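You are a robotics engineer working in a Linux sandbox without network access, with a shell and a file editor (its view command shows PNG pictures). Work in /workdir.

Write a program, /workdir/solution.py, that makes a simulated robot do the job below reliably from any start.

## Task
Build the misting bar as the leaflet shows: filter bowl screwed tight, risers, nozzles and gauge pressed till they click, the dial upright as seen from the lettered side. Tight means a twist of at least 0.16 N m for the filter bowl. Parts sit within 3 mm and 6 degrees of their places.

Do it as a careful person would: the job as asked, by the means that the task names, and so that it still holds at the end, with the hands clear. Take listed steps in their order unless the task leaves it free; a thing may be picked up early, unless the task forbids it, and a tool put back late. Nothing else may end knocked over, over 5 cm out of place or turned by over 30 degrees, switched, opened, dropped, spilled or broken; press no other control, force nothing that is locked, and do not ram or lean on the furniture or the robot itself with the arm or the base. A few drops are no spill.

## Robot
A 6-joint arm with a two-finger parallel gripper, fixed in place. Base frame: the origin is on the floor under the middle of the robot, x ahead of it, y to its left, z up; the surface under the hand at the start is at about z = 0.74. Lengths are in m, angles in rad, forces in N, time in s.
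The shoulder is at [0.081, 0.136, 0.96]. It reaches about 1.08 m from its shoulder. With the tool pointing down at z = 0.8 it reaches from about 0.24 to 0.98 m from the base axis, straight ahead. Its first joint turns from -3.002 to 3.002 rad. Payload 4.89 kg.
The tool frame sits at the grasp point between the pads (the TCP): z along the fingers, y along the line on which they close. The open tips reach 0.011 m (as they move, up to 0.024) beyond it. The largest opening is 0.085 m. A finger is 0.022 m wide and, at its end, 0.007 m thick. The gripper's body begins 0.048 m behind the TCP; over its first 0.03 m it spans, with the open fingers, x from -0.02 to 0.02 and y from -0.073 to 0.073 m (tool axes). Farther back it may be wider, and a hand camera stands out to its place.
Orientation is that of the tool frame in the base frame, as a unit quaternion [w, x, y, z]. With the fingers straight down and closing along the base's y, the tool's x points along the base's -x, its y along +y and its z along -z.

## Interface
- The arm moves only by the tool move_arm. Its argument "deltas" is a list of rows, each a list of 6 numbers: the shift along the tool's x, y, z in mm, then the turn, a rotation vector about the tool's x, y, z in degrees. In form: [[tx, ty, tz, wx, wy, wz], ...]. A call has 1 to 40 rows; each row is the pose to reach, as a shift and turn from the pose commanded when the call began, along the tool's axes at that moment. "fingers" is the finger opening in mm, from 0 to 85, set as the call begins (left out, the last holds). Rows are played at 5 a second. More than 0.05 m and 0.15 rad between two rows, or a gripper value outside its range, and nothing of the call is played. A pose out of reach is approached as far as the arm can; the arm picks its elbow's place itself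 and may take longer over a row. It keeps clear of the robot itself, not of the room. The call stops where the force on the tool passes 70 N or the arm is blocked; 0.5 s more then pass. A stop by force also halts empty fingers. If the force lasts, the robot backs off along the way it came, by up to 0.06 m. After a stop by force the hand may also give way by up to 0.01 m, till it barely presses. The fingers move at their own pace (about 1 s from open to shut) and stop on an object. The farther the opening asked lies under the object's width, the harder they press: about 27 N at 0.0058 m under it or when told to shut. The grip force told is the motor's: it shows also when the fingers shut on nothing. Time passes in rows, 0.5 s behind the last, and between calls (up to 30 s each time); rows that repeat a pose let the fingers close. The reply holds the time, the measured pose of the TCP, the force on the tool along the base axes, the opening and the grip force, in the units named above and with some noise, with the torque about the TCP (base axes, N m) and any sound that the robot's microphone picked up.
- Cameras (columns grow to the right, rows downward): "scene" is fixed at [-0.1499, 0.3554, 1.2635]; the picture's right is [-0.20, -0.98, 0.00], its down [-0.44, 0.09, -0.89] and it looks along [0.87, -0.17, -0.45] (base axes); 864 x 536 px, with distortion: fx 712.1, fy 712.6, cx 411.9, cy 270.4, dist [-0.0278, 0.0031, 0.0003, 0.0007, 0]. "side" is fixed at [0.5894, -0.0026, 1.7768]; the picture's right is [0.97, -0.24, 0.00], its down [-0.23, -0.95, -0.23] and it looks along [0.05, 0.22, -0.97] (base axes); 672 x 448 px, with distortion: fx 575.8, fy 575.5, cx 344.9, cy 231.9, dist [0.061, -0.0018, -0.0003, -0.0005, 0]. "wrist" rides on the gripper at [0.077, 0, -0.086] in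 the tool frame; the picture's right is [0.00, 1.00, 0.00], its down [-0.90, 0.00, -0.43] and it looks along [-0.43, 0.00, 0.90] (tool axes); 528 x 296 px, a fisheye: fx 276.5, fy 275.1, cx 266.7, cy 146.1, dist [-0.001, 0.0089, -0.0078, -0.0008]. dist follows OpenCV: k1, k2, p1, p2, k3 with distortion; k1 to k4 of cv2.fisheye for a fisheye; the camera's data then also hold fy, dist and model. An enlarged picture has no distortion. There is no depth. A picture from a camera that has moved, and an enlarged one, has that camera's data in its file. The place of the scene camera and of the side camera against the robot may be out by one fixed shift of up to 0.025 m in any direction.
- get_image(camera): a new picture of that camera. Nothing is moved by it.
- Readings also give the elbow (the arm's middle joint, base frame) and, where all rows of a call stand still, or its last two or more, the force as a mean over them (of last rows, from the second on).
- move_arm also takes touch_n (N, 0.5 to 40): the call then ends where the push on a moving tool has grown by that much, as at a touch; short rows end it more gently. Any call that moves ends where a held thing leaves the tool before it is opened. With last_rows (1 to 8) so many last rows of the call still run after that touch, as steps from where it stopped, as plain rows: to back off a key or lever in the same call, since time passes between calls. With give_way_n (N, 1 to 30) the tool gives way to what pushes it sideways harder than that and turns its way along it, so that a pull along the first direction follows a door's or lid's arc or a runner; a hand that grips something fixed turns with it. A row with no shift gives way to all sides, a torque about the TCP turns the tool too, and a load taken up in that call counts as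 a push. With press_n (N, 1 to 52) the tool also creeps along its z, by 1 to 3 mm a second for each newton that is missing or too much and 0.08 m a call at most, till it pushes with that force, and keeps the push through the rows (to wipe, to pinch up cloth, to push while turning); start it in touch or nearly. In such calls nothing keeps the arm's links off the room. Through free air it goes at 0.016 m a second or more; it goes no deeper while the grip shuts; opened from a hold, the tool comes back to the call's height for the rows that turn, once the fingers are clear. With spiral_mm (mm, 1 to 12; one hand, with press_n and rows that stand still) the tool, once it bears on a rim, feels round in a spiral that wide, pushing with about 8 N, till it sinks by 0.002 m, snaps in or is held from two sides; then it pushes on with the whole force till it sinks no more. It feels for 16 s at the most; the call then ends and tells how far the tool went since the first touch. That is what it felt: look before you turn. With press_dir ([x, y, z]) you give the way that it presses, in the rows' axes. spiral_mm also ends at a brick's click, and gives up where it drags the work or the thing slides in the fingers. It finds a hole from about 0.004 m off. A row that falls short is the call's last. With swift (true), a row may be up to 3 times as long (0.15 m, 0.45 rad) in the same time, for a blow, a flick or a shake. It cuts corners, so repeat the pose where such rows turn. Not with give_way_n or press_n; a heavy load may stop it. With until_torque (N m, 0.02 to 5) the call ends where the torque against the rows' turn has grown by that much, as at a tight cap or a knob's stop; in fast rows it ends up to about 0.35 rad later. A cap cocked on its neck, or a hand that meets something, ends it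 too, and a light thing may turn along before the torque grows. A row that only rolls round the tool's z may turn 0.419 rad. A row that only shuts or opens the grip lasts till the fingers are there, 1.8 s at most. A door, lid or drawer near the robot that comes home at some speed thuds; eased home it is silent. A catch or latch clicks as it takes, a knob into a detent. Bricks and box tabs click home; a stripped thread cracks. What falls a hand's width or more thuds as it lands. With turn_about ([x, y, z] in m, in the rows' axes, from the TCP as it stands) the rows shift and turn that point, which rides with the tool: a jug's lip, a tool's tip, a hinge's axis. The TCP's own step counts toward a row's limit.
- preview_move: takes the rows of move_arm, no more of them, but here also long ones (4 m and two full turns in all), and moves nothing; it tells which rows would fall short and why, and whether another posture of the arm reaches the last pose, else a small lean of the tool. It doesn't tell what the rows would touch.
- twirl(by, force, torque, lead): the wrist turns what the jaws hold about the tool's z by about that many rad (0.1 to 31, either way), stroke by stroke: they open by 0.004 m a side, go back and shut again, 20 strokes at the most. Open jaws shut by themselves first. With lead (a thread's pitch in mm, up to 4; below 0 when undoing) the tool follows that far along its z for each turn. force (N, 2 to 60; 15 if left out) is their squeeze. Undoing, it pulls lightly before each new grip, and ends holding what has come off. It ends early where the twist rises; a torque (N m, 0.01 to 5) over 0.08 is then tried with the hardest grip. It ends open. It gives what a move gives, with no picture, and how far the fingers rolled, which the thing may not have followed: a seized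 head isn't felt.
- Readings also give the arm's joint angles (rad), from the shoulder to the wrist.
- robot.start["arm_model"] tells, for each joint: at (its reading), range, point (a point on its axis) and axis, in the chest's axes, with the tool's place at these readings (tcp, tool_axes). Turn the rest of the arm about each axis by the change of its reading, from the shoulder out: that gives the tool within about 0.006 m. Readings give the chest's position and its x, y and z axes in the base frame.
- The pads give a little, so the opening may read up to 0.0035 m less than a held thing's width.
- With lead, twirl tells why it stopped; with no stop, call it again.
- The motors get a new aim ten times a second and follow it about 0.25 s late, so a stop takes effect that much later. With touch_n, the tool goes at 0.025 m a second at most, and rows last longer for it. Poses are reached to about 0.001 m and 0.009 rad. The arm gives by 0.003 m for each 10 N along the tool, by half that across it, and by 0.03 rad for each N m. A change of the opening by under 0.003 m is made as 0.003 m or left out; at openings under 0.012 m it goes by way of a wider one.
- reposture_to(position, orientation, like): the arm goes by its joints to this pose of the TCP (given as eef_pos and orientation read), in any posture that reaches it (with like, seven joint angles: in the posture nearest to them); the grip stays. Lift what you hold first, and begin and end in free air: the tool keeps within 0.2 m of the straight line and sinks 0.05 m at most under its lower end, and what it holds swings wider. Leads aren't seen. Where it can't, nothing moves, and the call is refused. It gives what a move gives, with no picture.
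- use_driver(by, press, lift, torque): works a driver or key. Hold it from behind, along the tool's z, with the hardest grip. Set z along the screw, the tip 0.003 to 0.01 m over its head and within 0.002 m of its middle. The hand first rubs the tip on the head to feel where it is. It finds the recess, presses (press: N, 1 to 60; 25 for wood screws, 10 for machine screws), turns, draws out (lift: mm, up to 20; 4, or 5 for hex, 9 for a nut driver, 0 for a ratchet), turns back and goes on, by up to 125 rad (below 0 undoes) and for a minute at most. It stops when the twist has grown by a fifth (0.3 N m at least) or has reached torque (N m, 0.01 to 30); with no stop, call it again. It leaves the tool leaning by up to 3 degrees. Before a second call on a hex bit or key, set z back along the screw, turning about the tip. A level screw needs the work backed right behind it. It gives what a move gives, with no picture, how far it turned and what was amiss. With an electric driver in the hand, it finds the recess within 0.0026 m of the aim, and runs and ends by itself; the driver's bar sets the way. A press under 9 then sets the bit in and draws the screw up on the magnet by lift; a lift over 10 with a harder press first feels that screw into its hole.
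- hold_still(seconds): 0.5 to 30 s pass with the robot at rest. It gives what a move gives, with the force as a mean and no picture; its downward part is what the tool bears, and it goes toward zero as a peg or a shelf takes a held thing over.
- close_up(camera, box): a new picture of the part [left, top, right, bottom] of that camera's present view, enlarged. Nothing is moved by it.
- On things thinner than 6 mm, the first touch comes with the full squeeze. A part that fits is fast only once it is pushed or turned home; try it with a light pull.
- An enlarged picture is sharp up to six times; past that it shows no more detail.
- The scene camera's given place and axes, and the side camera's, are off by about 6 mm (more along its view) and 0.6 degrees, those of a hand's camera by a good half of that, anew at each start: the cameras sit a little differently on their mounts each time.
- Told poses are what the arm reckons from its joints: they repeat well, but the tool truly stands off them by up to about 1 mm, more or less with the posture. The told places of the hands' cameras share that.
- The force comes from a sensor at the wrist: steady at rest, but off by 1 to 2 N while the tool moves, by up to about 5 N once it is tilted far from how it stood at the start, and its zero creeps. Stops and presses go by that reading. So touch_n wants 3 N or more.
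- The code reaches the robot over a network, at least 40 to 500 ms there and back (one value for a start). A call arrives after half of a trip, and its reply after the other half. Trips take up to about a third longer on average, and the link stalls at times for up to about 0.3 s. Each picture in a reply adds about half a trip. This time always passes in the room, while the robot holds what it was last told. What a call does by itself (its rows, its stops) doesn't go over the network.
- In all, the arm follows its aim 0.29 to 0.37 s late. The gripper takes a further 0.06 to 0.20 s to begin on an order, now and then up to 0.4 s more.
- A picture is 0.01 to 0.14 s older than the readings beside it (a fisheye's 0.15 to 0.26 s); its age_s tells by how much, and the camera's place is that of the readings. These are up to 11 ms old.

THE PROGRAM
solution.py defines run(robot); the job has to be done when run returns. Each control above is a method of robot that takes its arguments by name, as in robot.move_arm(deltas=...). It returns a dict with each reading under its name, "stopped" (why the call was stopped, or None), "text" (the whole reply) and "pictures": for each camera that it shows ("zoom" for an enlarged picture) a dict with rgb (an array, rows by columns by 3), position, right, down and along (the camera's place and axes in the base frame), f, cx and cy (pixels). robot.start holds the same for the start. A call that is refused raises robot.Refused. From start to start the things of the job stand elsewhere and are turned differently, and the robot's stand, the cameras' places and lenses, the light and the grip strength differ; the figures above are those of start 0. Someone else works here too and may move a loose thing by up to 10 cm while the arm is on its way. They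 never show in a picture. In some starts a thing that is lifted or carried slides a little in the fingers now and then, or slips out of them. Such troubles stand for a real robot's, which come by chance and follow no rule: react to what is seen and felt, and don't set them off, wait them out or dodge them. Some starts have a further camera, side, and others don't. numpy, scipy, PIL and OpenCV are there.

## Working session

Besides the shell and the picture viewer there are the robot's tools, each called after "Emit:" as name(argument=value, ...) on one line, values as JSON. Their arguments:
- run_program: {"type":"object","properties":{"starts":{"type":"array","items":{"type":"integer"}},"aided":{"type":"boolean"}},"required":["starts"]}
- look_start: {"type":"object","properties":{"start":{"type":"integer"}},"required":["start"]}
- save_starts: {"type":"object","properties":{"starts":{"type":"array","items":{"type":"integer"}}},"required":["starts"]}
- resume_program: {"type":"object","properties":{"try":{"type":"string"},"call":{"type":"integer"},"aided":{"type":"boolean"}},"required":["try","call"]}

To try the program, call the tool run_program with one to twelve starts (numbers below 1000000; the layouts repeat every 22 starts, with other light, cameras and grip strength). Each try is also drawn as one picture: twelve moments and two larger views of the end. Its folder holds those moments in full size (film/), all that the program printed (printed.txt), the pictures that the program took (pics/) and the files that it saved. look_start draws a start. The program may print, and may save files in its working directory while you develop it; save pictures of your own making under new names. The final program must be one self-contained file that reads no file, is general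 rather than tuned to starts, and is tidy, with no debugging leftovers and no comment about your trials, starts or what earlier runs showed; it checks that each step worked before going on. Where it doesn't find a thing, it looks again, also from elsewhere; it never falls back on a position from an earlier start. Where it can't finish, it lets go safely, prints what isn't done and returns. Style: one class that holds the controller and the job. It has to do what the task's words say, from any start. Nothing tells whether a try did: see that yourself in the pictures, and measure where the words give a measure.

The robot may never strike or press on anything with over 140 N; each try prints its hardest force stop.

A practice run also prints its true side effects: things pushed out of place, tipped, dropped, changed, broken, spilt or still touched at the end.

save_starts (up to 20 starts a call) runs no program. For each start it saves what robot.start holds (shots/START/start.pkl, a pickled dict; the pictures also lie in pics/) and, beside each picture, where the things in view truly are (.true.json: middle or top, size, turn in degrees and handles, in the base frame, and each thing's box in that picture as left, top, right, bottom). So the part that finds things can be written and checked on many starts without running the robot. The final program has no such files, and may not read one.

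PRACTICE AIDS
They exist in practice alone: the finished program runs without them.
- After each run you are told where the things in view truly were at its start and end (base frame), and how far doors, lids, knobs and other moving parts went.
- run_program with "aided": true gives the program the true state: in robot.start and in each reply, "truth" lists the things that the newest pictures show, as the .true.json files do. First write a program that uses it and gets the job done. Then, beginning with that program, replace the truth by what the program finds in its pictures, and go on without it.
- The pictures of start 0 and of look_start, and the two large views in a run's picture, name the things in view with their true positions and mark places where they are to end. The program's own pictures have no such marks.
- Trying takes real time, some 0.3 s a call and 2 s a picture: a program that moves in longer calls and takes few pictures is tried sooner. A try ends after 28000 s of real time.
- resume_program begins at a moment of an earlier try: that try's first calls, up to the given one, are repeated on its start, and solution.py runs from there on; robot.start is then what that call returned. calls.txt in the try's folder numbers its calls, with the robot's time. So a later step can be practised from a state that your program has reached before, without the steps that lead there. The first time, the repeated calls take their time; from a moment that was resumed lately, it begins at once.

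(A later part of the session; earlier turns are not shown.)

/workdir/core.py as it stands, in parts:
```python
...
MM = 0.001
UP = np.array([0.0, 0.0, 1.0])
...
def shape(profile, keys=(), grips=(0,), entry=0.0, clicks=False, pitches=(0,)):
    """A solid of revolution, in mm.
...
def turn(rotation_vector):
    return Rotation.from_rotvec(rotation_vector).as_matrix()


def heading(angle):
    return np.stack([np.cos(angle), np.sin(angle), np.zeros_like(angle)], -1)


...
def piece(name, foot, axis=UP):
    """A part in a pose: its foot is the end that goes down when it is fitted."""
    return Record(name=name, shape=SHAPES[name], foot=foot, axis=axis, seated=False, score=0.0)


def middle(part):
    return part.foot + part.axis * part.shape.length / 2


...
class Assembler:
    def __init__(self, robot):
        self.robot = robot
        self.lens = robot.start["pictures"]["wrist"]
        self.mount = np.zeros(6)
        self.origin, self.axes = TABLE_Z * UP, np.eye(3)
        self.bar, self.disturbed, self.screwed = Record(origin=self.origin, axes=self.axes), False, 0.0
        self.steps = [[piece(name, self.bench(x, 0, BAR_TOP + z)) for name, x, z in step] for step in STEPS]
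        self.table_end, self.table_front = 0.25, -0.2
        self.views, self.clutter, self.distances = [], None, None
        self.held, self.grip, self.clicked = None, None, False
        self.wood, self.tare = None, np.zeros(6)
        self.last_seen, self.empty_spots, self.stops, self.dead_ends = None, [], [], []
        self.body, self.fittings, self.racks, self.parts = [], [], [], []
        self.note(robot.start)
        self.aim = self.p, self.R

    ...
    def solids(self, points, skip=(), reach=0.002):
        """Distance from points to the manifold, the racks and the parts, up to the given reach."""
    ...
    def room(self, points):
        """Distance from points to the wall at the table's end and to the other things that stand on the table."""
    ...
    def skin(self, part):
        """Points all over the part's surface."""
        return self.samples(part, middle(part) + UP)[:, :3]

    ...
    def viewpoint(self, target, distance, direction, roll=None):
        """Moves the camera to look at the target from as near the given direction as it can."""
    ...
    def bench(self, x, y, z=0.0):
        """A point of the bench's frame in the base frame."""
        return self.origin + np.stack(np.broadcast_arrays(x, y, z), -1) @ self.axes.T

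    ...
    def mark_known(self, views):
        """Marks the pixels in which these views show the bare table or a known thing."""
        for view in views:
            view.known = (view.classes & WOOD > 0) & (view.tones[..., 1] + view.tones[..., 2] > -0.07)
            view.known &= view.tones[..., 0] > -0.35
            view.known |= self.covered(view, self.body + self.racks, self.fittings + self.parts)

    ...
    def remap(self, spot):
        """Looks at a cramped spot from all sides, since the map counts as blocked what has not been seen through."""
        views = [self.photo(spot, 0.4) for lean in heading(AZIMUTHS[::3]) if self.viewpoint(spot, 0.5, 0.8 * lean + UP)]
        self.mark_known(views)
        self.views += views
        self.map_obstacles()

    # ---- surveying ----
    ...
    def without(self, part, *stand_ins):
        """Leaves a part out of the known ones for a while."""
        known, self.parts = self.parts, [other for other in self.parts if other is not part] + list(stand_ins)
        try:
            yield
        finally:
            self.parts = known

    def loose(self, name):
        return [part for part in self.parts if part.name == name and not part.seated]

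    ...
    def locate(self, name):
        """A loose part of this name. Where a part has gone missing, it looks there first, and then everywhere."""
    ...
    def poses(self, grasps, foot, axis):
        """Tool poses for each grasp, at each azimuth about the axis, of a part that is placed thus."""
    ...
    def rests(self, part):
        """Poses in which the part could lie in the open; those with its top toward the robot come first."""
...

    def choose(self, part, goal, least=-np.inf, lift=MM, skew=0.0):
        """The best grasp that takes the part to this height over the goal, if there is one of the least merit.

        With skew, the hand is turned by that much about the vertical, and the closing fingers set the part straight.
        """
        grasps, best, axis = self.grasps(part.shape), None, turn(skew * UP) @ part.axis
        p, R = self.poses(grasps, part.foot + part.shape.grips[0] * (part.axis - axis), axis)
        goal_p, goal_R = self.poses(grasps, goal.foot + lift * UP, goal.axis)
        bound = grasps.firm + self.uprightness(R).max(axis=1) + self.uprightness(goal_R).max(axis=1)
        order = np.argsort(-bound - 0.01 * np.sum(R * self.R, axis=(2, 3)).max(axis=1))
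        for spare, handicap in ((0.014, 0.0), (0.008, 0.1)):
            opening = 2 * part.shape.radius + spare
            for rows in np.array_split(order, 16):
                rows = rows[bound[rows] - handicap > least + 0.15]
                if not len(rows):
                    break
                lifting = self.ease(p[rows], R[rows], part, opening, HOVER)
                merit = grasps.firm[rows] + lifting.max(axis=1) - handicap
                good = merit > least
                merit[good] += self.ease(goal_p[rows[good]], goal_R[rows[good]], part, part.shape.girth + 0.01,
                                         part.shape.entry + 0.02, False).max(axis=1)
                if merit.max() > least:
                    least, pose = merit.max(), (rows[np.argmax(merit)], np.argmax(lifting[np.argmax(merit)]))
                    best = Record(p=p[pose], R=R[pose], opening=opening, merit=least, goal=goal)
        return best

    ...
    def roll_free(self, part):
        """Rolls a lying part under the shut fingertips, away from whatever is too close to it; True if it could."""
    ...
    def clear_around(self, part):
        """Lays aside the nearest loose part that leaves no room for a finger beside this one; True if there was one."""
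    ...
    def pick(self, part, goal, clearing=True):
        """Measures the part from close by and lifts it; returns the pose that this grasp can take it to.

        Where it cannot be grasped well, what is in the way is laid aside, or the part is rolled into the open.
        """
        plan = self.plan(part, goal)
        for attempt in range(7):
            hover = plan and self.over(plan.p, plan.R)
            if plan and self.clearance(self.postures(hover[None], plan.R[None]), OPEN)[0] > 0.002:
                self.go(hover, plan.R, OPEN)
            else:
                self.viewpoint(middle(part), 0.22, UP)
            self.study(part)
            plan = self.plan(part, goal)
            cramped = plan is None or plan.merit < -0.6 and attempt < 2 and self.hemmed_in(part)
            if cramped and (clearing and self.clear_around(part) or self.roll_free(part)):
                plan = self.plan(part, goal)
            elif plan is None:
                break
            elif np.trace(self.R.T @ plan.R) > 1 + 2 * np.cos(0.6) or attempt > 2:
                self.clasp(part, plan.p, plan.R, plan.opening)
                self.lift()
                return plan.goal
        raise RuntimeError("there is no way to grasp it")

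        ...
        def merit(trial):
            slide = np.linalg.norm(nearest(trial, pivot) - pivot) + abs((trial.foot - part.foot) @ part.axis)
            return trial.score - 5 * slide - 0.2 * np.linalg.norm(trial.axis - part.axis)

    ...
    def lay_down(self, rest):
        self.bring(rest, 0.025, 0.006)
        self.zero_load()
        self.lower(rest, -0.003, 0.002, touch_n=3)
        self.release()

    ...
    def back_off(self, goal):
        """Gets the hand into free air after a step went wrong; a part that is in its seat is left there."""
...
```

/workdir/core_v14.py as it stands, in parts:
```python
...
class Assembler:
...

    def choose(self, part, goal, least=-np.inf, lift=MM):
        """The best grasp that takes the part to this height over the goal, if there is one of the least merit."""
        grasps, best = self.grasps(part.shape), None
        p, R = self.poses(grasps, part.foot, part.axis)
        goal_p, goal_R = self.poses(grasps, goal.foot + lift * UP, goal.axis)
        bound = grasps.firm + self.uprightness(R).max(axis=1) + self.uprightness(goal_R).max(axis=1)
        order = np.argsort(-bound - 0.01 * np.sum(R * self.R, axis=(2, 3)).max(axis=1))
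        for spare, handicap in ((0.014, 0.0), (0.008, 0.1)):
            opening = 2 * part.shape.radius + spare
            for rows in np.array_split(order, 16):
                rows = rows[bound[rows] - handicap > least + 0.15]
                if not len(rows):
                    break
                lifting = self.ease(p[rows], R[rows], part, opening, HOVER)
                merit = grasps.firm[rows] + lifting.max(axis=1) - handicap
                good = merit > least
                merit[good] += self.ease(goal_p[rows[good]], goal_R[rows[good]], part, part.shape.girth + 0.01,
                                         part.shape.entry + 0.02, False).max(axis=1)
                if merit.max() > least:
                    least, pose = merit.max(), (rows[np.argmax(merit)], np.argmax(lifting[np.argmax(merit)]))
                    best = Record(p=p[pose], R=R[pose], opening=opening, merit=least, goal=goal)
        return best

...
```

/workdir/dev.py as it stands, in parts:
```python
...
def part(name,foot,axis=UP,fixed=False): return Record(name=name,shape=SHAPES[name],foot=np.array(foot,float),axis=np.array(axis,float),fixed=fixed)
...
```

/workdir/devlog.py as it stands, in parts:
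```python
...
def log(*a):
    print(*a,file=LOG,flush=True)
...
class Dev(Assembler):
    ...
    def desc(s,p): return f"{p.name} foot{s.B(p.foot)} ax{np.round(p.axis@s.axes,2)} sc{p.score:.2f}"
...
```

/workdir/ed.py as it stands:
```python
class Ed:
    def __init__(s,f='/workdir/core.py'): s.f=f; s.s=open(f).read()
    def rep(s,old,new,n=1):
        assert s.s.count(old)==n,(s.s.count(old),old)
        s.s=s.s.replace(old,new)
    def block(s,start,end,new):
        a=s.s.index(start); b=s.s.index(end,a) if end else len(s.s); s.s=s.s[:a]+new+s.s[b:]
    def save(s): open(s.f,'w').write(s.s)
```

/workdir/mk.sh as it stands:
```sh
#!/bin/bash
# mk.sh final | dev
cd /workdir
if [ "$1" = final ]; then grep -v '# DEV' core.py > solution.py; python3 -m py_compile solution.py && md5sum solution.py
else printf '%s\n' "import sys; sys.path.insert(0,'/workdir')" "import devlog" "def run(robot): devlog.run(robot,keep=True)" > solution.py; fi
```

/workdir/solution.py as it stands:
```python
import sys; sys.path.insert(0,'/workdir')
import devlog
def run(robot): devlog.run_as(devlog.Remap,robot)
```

```bash
cd /workdir && export OMP_NUM_THREADS=1 && python3 - <<'E'
from ed import Ed
e=Ed()
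e.rep('''    def choose(self, part, goal, least=-np.inf, lift=MM, skew=0.0):
        """The best grasp that takes the part to this height over the goal, if there is one of the least merit.

        With skew, the hand is turned by that much about the vertical, and the closing fingers set the part straight.
        """
        grasps, best, axis = self.grasps(part.shape), None, turn(skew * UP) @ part.axis
        p, R = self.poses(grasps, part.foot + part.shape.grips[0] * (part.axis - axis), axis)
''','''    def choose(self, part, goal, least=-np.inf, lift=MM):
        """The best grasp that takes the part to this height over the goal, if there is one of the least merit."""
        grasps, best = self.grasps(part.shape), None
        p, R = self.poses(grasps, part.foot, part.axis)
''')
e.rep("self.views, self.clutter, self.distances = [], None, None","self.views, self.clutter, self.distances, self.remapped = [], None, None, []")
e.rep('''        self.mark_known(views)
        self.views += views
''','''        self.mark_known(views)
        self.views += views
        self.remapped.append(spot)
''')
e.rep('''            if cramped and (clearing and self.clear_around(part) or self.roll_free(part)):
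''','''            if plan is None and all(np.linalg.norm(middle(part) - spot) > 0.08 for spot in self.remapped):
                self.remap(middle(part))
                plan = self.plan(part, goal)
            elif cramped and (clearing and self.clear_around(part) or self.roll_free(part)):
''')
e.rep('''        Where it cannot be grasped well, what is in the way is laid aside, or the part is rolled into the open.
''','''        Where it cannot be grasped well, its surroundings are mapped more closely, what is in the way is laid aside, or
        the part is rolled into the open.
''')
e.save()
E
diff core.py core_v14.py; awk 'length>120' core.py | wc -l; for d in runs/05[0-9]*/ runs/06*/; do [ -f $d/log.txt ] && echo "$(grep -c 'plan None' $d/log.txt) $d"; done | awk '$1>0' | tr '\n' ' '
cat >> devlog.py <<'E'
class Corner(Dev):
    """lays the green nozzle in a cramped spot at the left end (with a closer map), forgets that map, then fetches it"""
    def build(s):
        rng=np.random.default_rng(int(abs(s.origin[0]*s.origin[1])*1e8)); old=list(s.views),s.distances
        for rep in range(3):
            b=s.loose('green nozzle')[0]; xy=np.array([(-0.37,0.18),(-0.42,0.08),(-0.36,0.15)][rep]); s.remap(s.bench(*xy)); fine=s.distances; best=None
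            for _ in range(150):
                mid=s.bench(*(xy+rng.uniform(-0.06,0.06,2)),0.0112); ax=heading(rng.uniform(0,6.283)); m=piece(b.name,mid-ax*0.015,ax); sk=s.skin(m); s.distances=fine
                if min(s.solids(sk,[b],0.02).min(),s.room(sk).min())<0.012: continue
                with s.without(b,m):
                    pl=s.choose(m,m); s.distances=old[1]; bad=pl and s.choose(m,m) is None
                if bad: best=m; break
            s.distances=fine
            if best is not None:
                for _ in range(4):
                    try:
                        reached=s.pick(s.locate(b.name),best); s.lay_down(reached)
                        if reached is best: break
                    except RuntimeError as e: log('PLACEFAIL',e); s.back_off(best)
                log('PLACED',s.desc(s.loose(b.name)[0]),'wanted',s.desc(best)); s.viewpoint(s.origin,0.46,UP)
            s.views,s.distances,s.remapped=list(old[0]),old[1],[]
            if best is None: log('NOSPOT'); continue
            for _ in range(4):
                try:
                    p=s.locate(b.name); s.lay_down(s.pick(p,s.rests(p)[0])); log('FETCHED',s.desc(p)); print('fetched'); break
                except RuntimeError as e: log('FETCHFAIL',e); print('fetchfail',e); s.back_off(best)
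            s.views,s.distances,s.remapped=list(old[0]),old[1],[]
        raise KeyboardInterrupt
E
printf '%s\n' "import sys; sys.path.insert(0,'/workdir')" "import devlog" "def run(robot): devlog.run_as(devlog.Corner,robot)" > solution.py
```

```text
169c169
<         self.views, self.clutter, self.distances, self.remapped = [], None, None, []
---
>         self.views, self.clutter, self.distances = [], None, None
908,910c908,910
<     def mark_known(self, views):
<         """Marks the pixels in which these views show the bare table or a known thing."""
<         for view in views:
---
>     def mark_known(self):
>         """Marks the pixels in which the survey's views show the bare table or a known thing."""
>         for view in self.views:
926c926
<         self.mark_known(self.views)
---
>         self.mark_known()
949,951c949,950
<             under = 0.012 + LEAFLET_SLOPE * (y - offset - slope * x) - heights[:, None, None]
<             blocked &= (under > 0) | (ndimage.distance_transform_edt(~leaflet) * CELL > 0.05)
<             blocked |= (under > 0) & (under < 0.04) & leaflet
---
>             above = heights[:, None, None] > 0.012 + LEAFLET_SLOPE * (y - offset - slope * x)
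>             blocked &= ~(above & (ndimage.distance_transform_edt(~leaflet) * CELL < 0.05))
964,971d962
<     def remap(self, spot):
<         """Looks at a cramped spot from all sides, since the map counts as blocked what has not been seen through."""
<         views = [self.photo(spot, 0.4) for lean in heading(AZIMUTHS[::3]) if self.viewpoint(spot, 0.5, 0.8 * lean + UP)]
<         self.mark_known(views)
<         self.views += views
<         self.remapped.append(spot)
<         self.map_obstacles()
< 
1035c1026
<         self.mark_known(self.views)
---
>         self.mark_known()
1411,1412c1402
<         Where it cannot be grasped well, its surroundings are mapped more closely, what is in the way is laid aside, or
<         the part is rolled into the open.
---
>         Where it cannot be grasped well, what is in the way is laid aside, or the part is rolled into the open.
1424,1427c1414
<             if plan is None and all(np.linalg.norm(middle(part) - spot) > 0.08 for spot in self.remapped):
<                 self.remap(middle(part))
<                 plan = self.plan(part, goal)
<             elif cramped and (clearing and self.clear_around(part) or self.roll_free(part)):
---
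>             if cramped and (clearing and self.clear_around(part) or self.roll_free(part)):
0
23 runs/051_start404/ 14 runs/052_start404/ 48 runs/058_start3007/ 49 runs/058_start3016/ 3 runs/058_start3017/ 2 runs/058_start3019/ 1 runs/059_start3019/ 8 runs/065_start4024/ 10 runs/065_start4027/ 
```

Emit:
run_program(starts=[4024,4022,4027,4012], aided=true)

```text
start 4024: the program ran to its end; ended at 647 s after 251 calls; force stops 0; side effects: none; picture: runs/067_start4024/film.png
truly, at the start (base frame, m): nozzle strainer middle [0.734, 0.722, 0.752], turned 121.0 degrees; nozzle strainer middle [0.54, 0.53, 0.752], turned -58.0 degrees; nozzle strainer middle [0.35, 0.547, 0.752], turned 127.0 degrees; nozzle strainer middle [0.396, 0.545, 0.752], turned -128.0 degrees; filter cartridge middle [0.756, 0.777, 0.763], turned 65.0 degrees; blue riser middle [0.308, 0.6, 0.799], turned 0.0 degrees; blue mist nozzle middle [0.184, 0.737, 0.751], turned 80.0 degrees; red riser middle [0.204, 0.6, 0.784], turned 0.0 degrees; red mist nozzle middle [0.258, 0.742, 0.751], turned -79.0 degrees; green riser middle [0.256, 0.6, 0.807], turned 0.0 degrees; green mist nozzle middle [0.139, 0.91, 0.751], turned 137.0 degrees; yellow riser middle [0.36, 0.6, 0.792], turned 0.0 degrees; yellow mist nozzle middle [0.156, 0.634, 0.751], turned 81.0 degrees; pressure gauge middle [0.491, 0.525, 0.761], turned 81.0 degrees; filter bowl middle [0.622, 0.536, 0.762], turned -42.0 degrees; pot riser middle [-0.076, 0.585, 0.75], turned 0.0 degrees
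truly, at the end (base frame, m): nozzle strainer middle [0.734, 0.722, 0.752], turned 121.0 degrees; nozzle strainer middle [0.54, 0.53, 0.752], turned -58.0 degrees; nozzle strainer middle [0.35, 0.547, 0.752], turned 127.0 degrees; nozzle strainer middle [0.396, 0.545, 0.752], turned -128.0 degrees; filter cartridge middle [0.756, 0.777, 0.763], turned 65.0 degrees; blue riser middle [0.308, 0.6, 0.799], turned 0.0 degrees; blue mist nozzle middle [0.184, 0.737, 0.751], turned 80.0 degrees; red riser middle [0.204, 0.6, 0.784], turned 0.0 degrees; red mist nozzle middle [0.258, 0.742, 0.751], turned -79.0 degrees; green riser middle [0.256, 0.6, 0.807], turned 0.0 degrees; green mist nozzle middle [0.231, 0.679, 0.751], turned 166.0 degrees; yellow riser middle [0.36, 0.6, 0.792], turned 0.0 degrees; yellow mist nozzle middle [0.156, 0.634, 0.751], turned 81.0 degrees; pressure gauge middle [0.491, 0.525, 0.761], turned 81.0 degrees; filter bowl middle [0.622, 0.536, 0.762], turned -42.0 degrees; pumice jug middle [0.059, 0.606, 0.803], turned -90.0 degrees
fetched
fetched
fetched
calls 251 pics 99 clock 646 real 526 cpu 101

start 4022: the program ran to its end; ended at 438 s after 233 calls; force stops 0; side effects: none; picture: runs/067_start4022/film.png
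truly, at the start (base frame, m): nozzle strainer middle [0.309, 0.885, 0.752], turned 171.0 degrees; nozzle strainer middle [0.354, 0.71, 0.752], turned -168.0 degrees; nozzle strainer middle [0.591, 0.639, 0.752], turned -13.0 degrees; nozzle strainer middle [0.232, 0.571, 0.752], turned 48.0 degrees; filter cartridge middle [0.62, 0.714, 0.763], turned 102.0 degrees; blue riser middle [0.208, 0.65, 0.799], turned 0.0 degrees; blue mist nozzle middle [0.098, 0.8, 0.751], turned 174.0 degrees; red riser middle [0.104, 0.65, 0.784], turned 0.0 degrees; red mist nozzle middle [0.307, 0.551, 0.751], turned -100.0 degrees; green riser middle [0.156, 0.65, 0.807], turned 0.0 degrees; green mist nozzle middle [0.0, 0.942, 0.751], turned 70.0 degrees; yellow riser middle [0.26, 0.65, 0.792], turned 0.0 degrees; yellow mist nozzle middle [0.161, 0.726, 0.751], turned -82.0 degrees; pressure gauge middle [0.019, 0.791, 0.761], turned -4.0 degrees; filter bowl middle [0.655, 0.8, 0.762], turned -14.0 degrees; misting manifold middle [0.382, 0.78, 0.77], turned 0.0 degrees
truly, at the end (base frame, m): nozzle strainer middle [0.309, 0.885, 0.752], turned 171.0 degrees; nozzle strainer middle [0.354, 0.71, 0.752], turned -168.0 degrees; nozzle strainer middle [0.591, 0.639, 0.752], turned -13.0 degrees; nozzle strainer middle [0.232, 0.571, 0.752], turned 48.0 degrees; filter cartridge middle [0.62, 0.714, 0.763], turned 102.0 degrees; blue riser middle [0.208, 0.65, 0.799], turned 0.0 degrees; blue mist nozzle middle [0.098, 0.8, 0.751], turned 174.0 degrees; red riser middle [0.104, 0.65, 0.784], turned 0.0 degrees; red mist nozzle middle [0.307, 0.551, 0.751], turned -100.0 degrees; green riser middle [0.156, 0.65, 0.807], turned 0.0 degrees; green mist nozzle middle [0.174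, 0.583, 0.751], turned -17.0 degrees; yellow riser middle [0.26, 0.65, 0.792], turned 0.0 degrees; yellow mist nozzle middle [0.161, 0.726, 0.751], turned -82.0 degrees; pressure gauge middle [0.019, 0.791, 0.761], turned -4.0 degrees; filter bowl middle [0.655, 0.8, 0.762], turned -14.0 degrees; pumice jug middle [-0.041, 0.656, 0.803], turned -90.0 degrees
fetched
fetched
fetched
calls 233 pics 94 clock 438 real 417 cpu 85

start 4027: the program ran to its end; ended at 573 s after 265 calls; force stops 0; side effects: none; picture: runs/067_start4027/film.png
truly, at the start (base frame, m): nozzle strainer middle [0.325, 0.75, 0.752], turned 90.0 degrees; nozzle strainer middle [0.394, 0.751, 0.752], turned 36.0 degrees; nozzle strainer middle [0.444, 0.676, 0.759], turned -45.0 degrees; nozzle strainer middle [0.611, 0.616, 0.752], turned -27.0 degrees; filter cartridge middle [0.661, 0.757, 0.763], turned -107.0 degrees; blue riser middle [0.258, 0.7, 0.799], turned 0.0 degrees; blue mist nozzle middle [0.032, 0.853, 0.751], turned -95.0 degrees; red riser middle [0.154, 0.7, 0.784], turned 0.0 degrees; red mist nozzle middle [0.196, 0.882, 0.751], turned 3.0 degrees; green riser middle [0.206, 0.7, 0.807], turned 0.0 degrees; green mist nozzle middle [0.101, 0.819, 0.751], turned -38.0 degrees; yellow riser middle [0.31, 0.7, 0.792], turned 0.0 degrees; yellow mist nozzle middle [0.173, 0.831, 0.751], turned 88.0 degrees; pressure gauge middle [0.353, 0.638, 0.761], turned 167.0 degrees; filter bowl middle [0.683, 0.833, 0.762], turned 13.0 degrees
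truly, at the end (base frame, m): nozzle strainer middle [0.325, 0.75, 0.752], turned 90.0 degrees; nozzle strainer middle [0.394, 0.751, 0.752], turned 36.0 degrees; nozzle strainer middle [0.444, 0.676, 0.759], turned -45.0 degrees; nozzle strainer middle [0.611, 0.616, 0.752], turned -27.0 degrees; filter cartridge middle [0.661, 0.757, 0.763], turned -107.0 degrees; blue riser middle [0.258, 0.7, 0.799], turned 0.0 degrees; blue mist nozzle middle [0.032, 0.853, 0.751], turned -95.0 degrees; red riser middle [0.154, 0.7, 0.784], turned 0.0 degrees; red mist nozzle middle [0.196, 0.882, 0.751], turned 3.0 degrees; green riser middle [0.206, 0.7, 0.807], turned 0.0 degrees; green mist nozzle middle [0.145, 0.633, 0.751], turned 171.0 degrees; yellow riser middle [0.31, 0.7, 0.792], turned 0.0 degrees; yellow mist nozzle middle [0.173, 0.831, 0.751], turned 88.0 degrees; pressure gauge middle [0.353, 0.638, 0.761], turned 167.0 degrees; filter bowl middle [0.683, 0.833, 0.762], turned 13.0 degrees; pumice jug middle [0.009, 0.706, 0.803], turned -90.0 degrees
fetched
fetched
fetched
calls 265 pics 104 clock 573 real 519 cpu 119

start 4012: the program ran to its end; ended at 431 s after 208 calls; force stops 0; side effects: none; picture: runs/067_start4012/film.png
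truly, at the start (base frame, m): nozzle strainer middle [0.486, -0.657, 0.752], turned -19.0 degrees; nozzle strainer middle [0.5, -0.345, 0.752], turned 29.0 degrees; nozzle strainer middle [0.573, -0.655, 0.752], turned -120.0 degrees; nozzle strainer middle [0.687, -0.606, 0.752], turned -129.0 degrees; filter cartridge middle [0.618, -0.577, 0.763], turned 37.0 degrees; blue riser middle [0.45, -0.158, 0.799], turned -90.0 degrees; blue mist nozzle middle [0.695, -0.145, 0.751], turned -139.0 degrees; red riser middle [0.45, -0.054, 0.784], turned -90.0 degrees; red mist nozzle middle [0.551, 0.0, 0.751], turned -98.0 degrees; green riser middle [0.45, -0.106, 0.807], turned -90.0 degrees; green mist nozzle middle [0.569, -0.057, 0.751], turned -140.0 degrees; yellow riser middle [0.45, -0.21, 0.792], turned -90.0 degrees; yellow mist nozzle middle [0.36, -0.313, 0.751], turned 50.0 degrees; pressure gauge middle [0.372, -0.168, 0.761], turned -96.0 degrees; filter bowl middle [0.403, -0.564, 0.762], turned -154.0 degrees
truly, at the end (base frame, m): nozzle strainer middle [0.486, -0.657, 0.752], turned -19.0 degrees; nozzle strainer middle [0.5, -0.345, 0.752], turned 29.0 degrees; nozzle strainer middle [0.573, -0.655, 0.752], turned -120.0 degrees; nozzle strainer middle [0.687, -0.606, 0.752], turned -129.0 degrees; filter cartridge middle [0.618, -0.577, 0.763], turned 37.0 degrees; blue riser middle [0.45, -0.158, 0.799], turned -90.0 degrees; blue mist nozzle middle [0.695, -0.145, 0.751], turned -139.0 degrees; red riser middle [0.45, -0.054, 0.784], turned -90.0 degrees; red mist nozzle middle [0.551, 0.0, 0.751], turned -98.0 degrees; green riser middle [0.45, -0.106, 0.807], turned -90.0 degrees; green mist nozzle middle [0.686, -0.031, 0.751], turned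 81.0 degrees; yellow riser middle [0.45, -0.21, 0.792], turned -90.0 degrees; yellow mist nozzle middle [0.36, -0.313, 0.751], turned 50.0 degrees; pressure gauge middle [0.372, -0.168, 0.761], turned -96.0 degrees; filter bowl middle [0.403, -0.564, 0.762], turned -154.0 degrees; mesh pot middle [0.61, 0.181, 0.793], turned -90.0 degrees
fetched
fetched
fetched
calls 208 pics 84 clock 430 real 385 cpu 78
```

```bash
cd /workdir && for d in runs/067*/; do echo "== $d"; grep -E "PLACED|FETCH|plan None|roll_free|  ! |BLOCK|NOSPOT" $d/log.txt | cut -c1-60 | sed 's/green nozzle//; s/  */ /g; s/BLOCK.*/BLOCK/; s/plan None.*/None/' | tr '\n' ';'; echo; python3 - "$d" <<'E'
import re,sys,numpy as np
m=[]
for l in open(sys.argv[1]+'log.txt'):
    g=re.search(r'F \[(.*?)\]',l)
    if g:
        f=np.array(g.group(1).split(),float)
        if np.linalg.norm(f)>6 and 'press_n' not in l: m.append(l.strip()[:130])
print('\n'.join(m[:8]))
E
done; echo; sed -n 58,440p runs/065_start4027/log.txt | grep -v "^      #\|twist" | cut -c1-150 | head -60; sed -n 786,913p runs/065_start4027/log.txt | grep -v "^      #" | cut -c1-130 | head -60
```

```text
== runs/067_start4012/
 BLOCK; BLOCK;PLACED foot[-403.3 108.1 11.7] ax[-0.13 0.9; None;FETCHED foot[-298.7 119.8 11.9] ax[-0.05 -1.; BLOCK;PLACED foot[-459.9 137. 11.6] ax[-0.34 -0.9; None; None; BLOCK;FETCHED foot[-299.4 120.2 11.7] ax[-0.05 -1.; BLOCK;PLACED foot[-408.2 165.5 11.6] ax[-0.25 -0.9; None; None; BLOCK;FETCHED foot[-299.3 120.5 11.7] ax[-0.05 -1.;

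== runs/067_start4022/
 BLOCK; BLOCK;PLACED foot[-423.4 142.7 11.3] ax[0.08 1. ; None; None; BLOCK;FETCHED foot[-200.8 -180.5 12. ] ax[-0.2 -0.; BLOCK;PLACED foot[-424.3 111.9 11.8] ax[ 0.31 0.9; None;FETCHED foot[-200.7 -180.2 12.2] ax[-0.19 -0.; BLOCK; ! clasp the fingers did not close on it; ! pick the fingers did not close on it; ! pick it is not where it was;PLACED foot[-393.9 191.2 11.7] ax[ 0.98 0.1; None; None; BLOCK;FETCHED foot[-201.8 -180.8 12.4] ax[-0.2 -0.;

== runs/067_start4024/
 BLOCK; BLOCK;PLACED foot[-411.5 201.9 11.5] ax[ 0.11 -0.9; None; None; BLOCK;FETCHED foot[-247.5 -36.3 11.7] ax[-0.24 -0.; BLOCK;PLACED foot[-369.1 108.6 11.3] ax[-0.64 0.7; None; None; BLOCK;FETCHED foot[-248.2 -36.6 10.7] ax[-0.24 -0.; BLOCK;PLACED foot[-361.9 179.6 11.5] ax[ 1. 0.0; None; None; BLOCK; None; None; > roll_free; None;FETCHED foot[-247.9 -36.1 11.6] ax[-0.24 -0.;

== runs/067_start4027/
 BLOCK; BLOCK; ! pick it is not where it was;PLACED foot[-415.2 140.8 12. ] ax[ 0.47 -0.8; None; None; BLOCK;FETCHED foot[-284.6 -179.3 12.1] ax[-0.13 -0.; BLOCK;PLACED foot[-429.6 112.4 11.7] ax[-0.95 -0.3; None; None; BLOCK;FETCHED foot[-176.5 -180.2 11.3] ax[-0.29 -0.; BLOCK;PLACED foot[-415.2 143.7 11.7] ax[ 0.26 -0.9; None; None; BLOCK;FETCHED foot[-284.8 -179.7 11.4] ax[-0.13 -0.;


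DONE cartridge 61s
CHECKPOINT 49
INSTALL bowl foot[134.5   0.   36. ] ax[0. 0. 1.] sc0.00
  > locate
  > pick
   plan merit 0.19 phi 120 tilt 42 open 59 VIA bowl foot[-283.6 -162.3   22.3] ax[-0.13 -0.99  0.  ] sc0.00 0.4s
   study bowl foot[218.4  -6.5  23.5] ax[ 0.97  0.23 -0.04] sc0.55 err[ 0.1 -2.2 -0.3] 0d
   plan merit -0.16 phi 120 tilt 40 open 59 VIA bowl foot[-283.6 -162.3   22.3] ax[-0.13 -0.99  0.  ] sc0.00 0.3s
  > clasp
  > lay_down
  > bring
   grip bowl foot[-283.2 -162.    47.7] ax[-0.13 -0.99  0.  ] sc0.55 was err[0.9 1.  0.1] 90d moved [0. 0. 0.] phi 119.8 err[0.9 1.  0.1] 90d | still 
  > release
  > locate
  > pick
   plan merit 0.46 phi 45 tilt 45 open 59  0.1s
   study bowl foot[-282.3 -165.4   23.5] ax[-0.15 -0.99 -0.04] sc0.67 err[-0.8 -1.3 -0.3] 88d
   plan merit 0.48 phi 45 tilt 47 open 59  0.1s
  > clasp
  > insert
  > bring
   grip bowl foot[134.3   0.9 111.1] ax[ 0. -0.  1.] sc0.67 was err[ 1.  -0.5  2.4] 0d moved [0. 0. 0.] phi 44.9 err[ 1.  -0.5  2.4] 0d | still 0.48 b
  > secure
  > tighten
  > release
  > grip_to_turn
  > clasp
DONE bowl 372s
CHECKPOINT 485
INSTALL blue nozzle foot[-152.5    0.7  126. ] ax[0. 0. 1.] sc0.00
  > locate
  > pick
   plan None 2.0s
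   study blue nozzle foot[-398.9   40.5   11.5] ax[-0.08 -1.   -0.  ] sc0.89 err[ 0.5  2.1 -0.2] 0d
   plan None 1.9s
  > clear_around
  > roll_free
   plan None 2.1s
   study blue nozzle foot[-383.9   39.6   11.5] ax[-0.08 -1.    0.  ] sc0.91 err[ 0.5  2.3 -0.2] 90d
   plan None 1.9s
  > clear_around
  > roll_free
   plan None 1.9s
   study blue nozzle foot[-375.2   39.2   11.5] ax[-0.08 -1.    0.  ] sc0.91 err[ 1.2  1.8 -0.2] 90d
   plan None 2.0s
  > clear_around
  > roll_free
   plan None 1.6s
   study blue nozzle foot[-367.    38.4   11.5] ax[-0.08 -1.    0.  ] sc0.91 err[ 0.3  2.1 -0.2] 91d
   plan None 1.8s
  > clear_around
  > pick
   plan merit 0.49 phi 105 tilt 13 open 36  0.1s
   study green nozzle foot[-342.4    0.1   11.5] ax[ 0.78 -0.62  0.  ] sc0.94 err[ 1.   1.5 -0.2] 0d
   plan merit 0.72 phi 75 tilt 15 open 36  0.0s
   study green nozzle foot[-344.3   -1.6   11.5] ax[ 0.78 -0.62 -0.  ] sc0.93 err[-1.  -0.3 -0.2] 1d
   plan merit 0.80 phi 75 tilt 15 open 36  0.0s
  > clasp
  > lay_down
  > bring
   grip green nozzle foot[-262.    12.    36.7] ax[-0.14 -0.99 -0.  ] sc0.93 was err[1.5 1.7 0. ] 86d moved [0. 0. 0.] phi 75.3 er
  > release
   plan None 1.5s
   study blue nozzle foot[-366.4   38.4   11.5] ax[-0.08 -1.    0.  ] sc0.91 err[ 1.   2.  -0.2] 91d
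   plan None 1.8s
  > clear_around
  > roll_free
   plan merit 0.36 phi 90 tilt 15 open 36 VIA blue nozzle foot[-286.  -180.    10.8] ax[-0.13 -0.99  0.  ] sc0.00 0.3s
   study blue nozzle foot[-360.1   37.1   11.5] ax[-0.09 -1.   -0.  ] sc0.92 err[-0.8  0.8 -0.2] 90d
   plan merit 0.16 phi 90 tilt 15 open 36 VIA blue nozzle foot[-286.  -180.    10.8] ax[-0.13 -0.99  0.  ] sc0.00 0.3s
  > clasp
  > lay_down
  > bring
   grip blue nozzle foot[-286.3 -180.3   35.5] ax[-0.13 -0.99 -0.  ] sc0.92 was err[1.2 1.5 0.8] 89d moved [0. 0. 0.] phi 90.1 err
  > release
  > locate
  > pick
   plan merit 0.16 phi 60 tilt 30 open 36  0.1s
   study blue nozzle foot[-287.8 -179.4   11.5] ax[-0.13 -0.99  0.  ] sc0.90 err[-1.2  1.3 -0.2] 84d
   plan merit 0.19 phi 60 tilt 30 open 36  0.1s
  > clasp
  > insert
  > bring
   grip blue nozzle foot[-152.1    0.8  165. ] ax[ 0. -0.  1.] sc0.90 was err[1.5 0.4 0.5] 2d moved [0. 0. 0.] phi 60.0 err[1.5 0.
  > secure
  > release
DONE blue nozzle 215s
```

```bash
cd /workdir && sed -n 58,440p runs/065_start4027/log.txt | grep -c "twist"; sed -n 100,124p runs/065_start4027/log.txt | cut -c1-130; sed -n 420,440p runs/065_start4027/log.txt | cut -c1-130; for d in runs/05[0-9]*/ runs/06*/; do [ -f $d/log.txt ] && echo "$(grep -c 'until_torque' $d/log.txt) $d"; done | sort -rn | head -8 | tr '\n' ' '
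```

```text
150
  > tighten
  > release
      #75 t178 n1 {'fingers': 51.0} [133.6  -6.5  98.2] F [ 0.5 -1.5  0.8] Tz 0.08 w 51.2  
      #76 t179 n4  [134.1  -5.9 158.3] F [ 0.6 -1.4  0.6] Tz 0.07 w 51.2  
  > grip_to_turn
  > clasp
      #77 t186 n30 {'fingers': 61.0} [136.6  -5.  154.4] F [-1.3 -0.8  0.8] Tz -0.15 w 61.1  
      #78 t190 n12 {'touch_n': 6.0} [136.3  -6.1  94.8] F [-1.1 -1.   0.2] Tz -0.13 w 61.1  
      #79 t191 n1 {'fingers': 0.0} [136.9  -6.1  95.1] F [-0.9 -1.1  0. ] Tz -0.15 w 40.3  
      #80 t193 n14 {'until_torque': 0.24} [132.1  -6.1  94.8] F [ 7.2 -5.   0.4] Tz 0.08 w 40.3 STOP 8: the torque grew by the amo
      twist 0.29
      #81 t194 n1  [132.   -6.   94.8] F [ 2.2 -1.4  0.7] Tz 0.22 w 40.3  
      twist 0.39
      twist 0.39
      twist 0.39
      #82 t195 n2  [132.   -6.   94.8] F [ 1.5 -1.8  0.6] Tz 0.23 w 40.3  
      twist 0.4
      #83 t197 n1 {'fingers': 61.0} [132.   -6.   94.8] F [ 1.4 -1.2  0.5] Tz 0.19 w 61.1  
      #84 t198 n2  [132.   -6.1  94.8] F [ 1.3 -1.5  0.6] Tz 0.18 w 61.1  
      twist 0.34
      #85 t200 n6  [137.4  -6.   95.5] F [-0.9 -0.9 -0.3] Tz -0.12 w 61.1  
      #86 t201 n1  [136.9  -5.7  95.1] F [-1.3 -1.3 -0.1] Tz -0.16 w 61.1  
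      #87 t203 n1 {'fingers': 0.0} [136.9  -6.3  95.1] F [-1.1 -1.   0. ] Tz -0.13 w 40.6  
      #88 t206 n14 {'until_torque': 0.24} [131.7  -6.1  94.8] F [ 1.3 -1.5  1.3] Tz 0.21 w 40.6 STOP 7: the torque grew by the amo
      twist 0.36
      #249 t464 n2  [132.9  -6.3  94.6] F [ 1.5 -1.8  1.1] Tz 0.29 w 40.0  
      twist 0.42
      #250 t466 n1 {'fingers': 61.0} [132.8  -6.3  94.7] F [ 1.2 -1.4  1.6] Tz 0.15 w 61.1  
      #251 t467 n2  [132.8  -6.3  94.7] F [ 0.9 -1.4  1.3] Tz 0.13 w 61.1  
      twist 0.26
      #252 t469 n5  [136.8  -5.5  95.1] F [-1.1 -0.9  0.2] Tz -0.13 w 61.1  
      #253 t470 n1  [136.7  -5.5  94.8] F [-1.5 -1.7  0.5] Tz -0.21 w 61.1  
      #254 t472 n1 {'fingers': 0.0} [136.6  -5.6  95. ] F [-1.5 -1.6  0.8] Tz -0.19 w 40.3  
      #255 t474 n27 {'until_torque': 0.24} [135.7  -5.7  94.9] F [-0.8 -2.   0.7] Tz -0.33 w 40.3 STOP 3: the torque grew by the a
      twist -0.14
      #256 t474 n1  [135.6  -5.7  94.9] F [ 0.6 -0.6  0.4] Tz 0.13 w 40.3  
      twist 0.33
      twist 0.33
      twist 0.33
      #257 t476 n2  [135.6  -5.7  94.9] F [ 0.2 -0.6  0.9] Tz 0.12 w 40.3  
      twist 0.32
      #258 t477 n1 {'fingers': 61.0} [135.6  -5.7  94.9] F [-0.6 -1.3  0.9] Tz -0.09 w 61.1  
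      #259 t478 n2  [135.6  -5.7  94.9] F [-0.6 -1.4  0.6] Tz -0.11 w 61.1  
      twist 0.09
      #260 t480 n5  [135.6  -6.  155.3] F [-0.6 -1.7  0.5] Tz -0.1 w 61.1  
DONE bowl 372s
25 runs/065_start4027/ 12 runs/062_start4005/ 11 runs/061_start4005/ 9 runs/062_start4009/ 9 runs/059_start3019/ 8 runs/065_start4024/ 8 runs/062_start4000/ 5 runs/062_start4008/ 
```

```bash
cd /workdir && cp core.py core_v15.py && ./mk.sh final && awk 'length>120' solution.py | wc -l && grep -c "DEV\|devlog\|truth" solution.py; python3 -m pyflakes solution.py 2>&1 | head -5
```

```text
b5eeb509fb0beb5810844586e10e6733  solution.py
0
0
python3.13: No module named pyflakes
```

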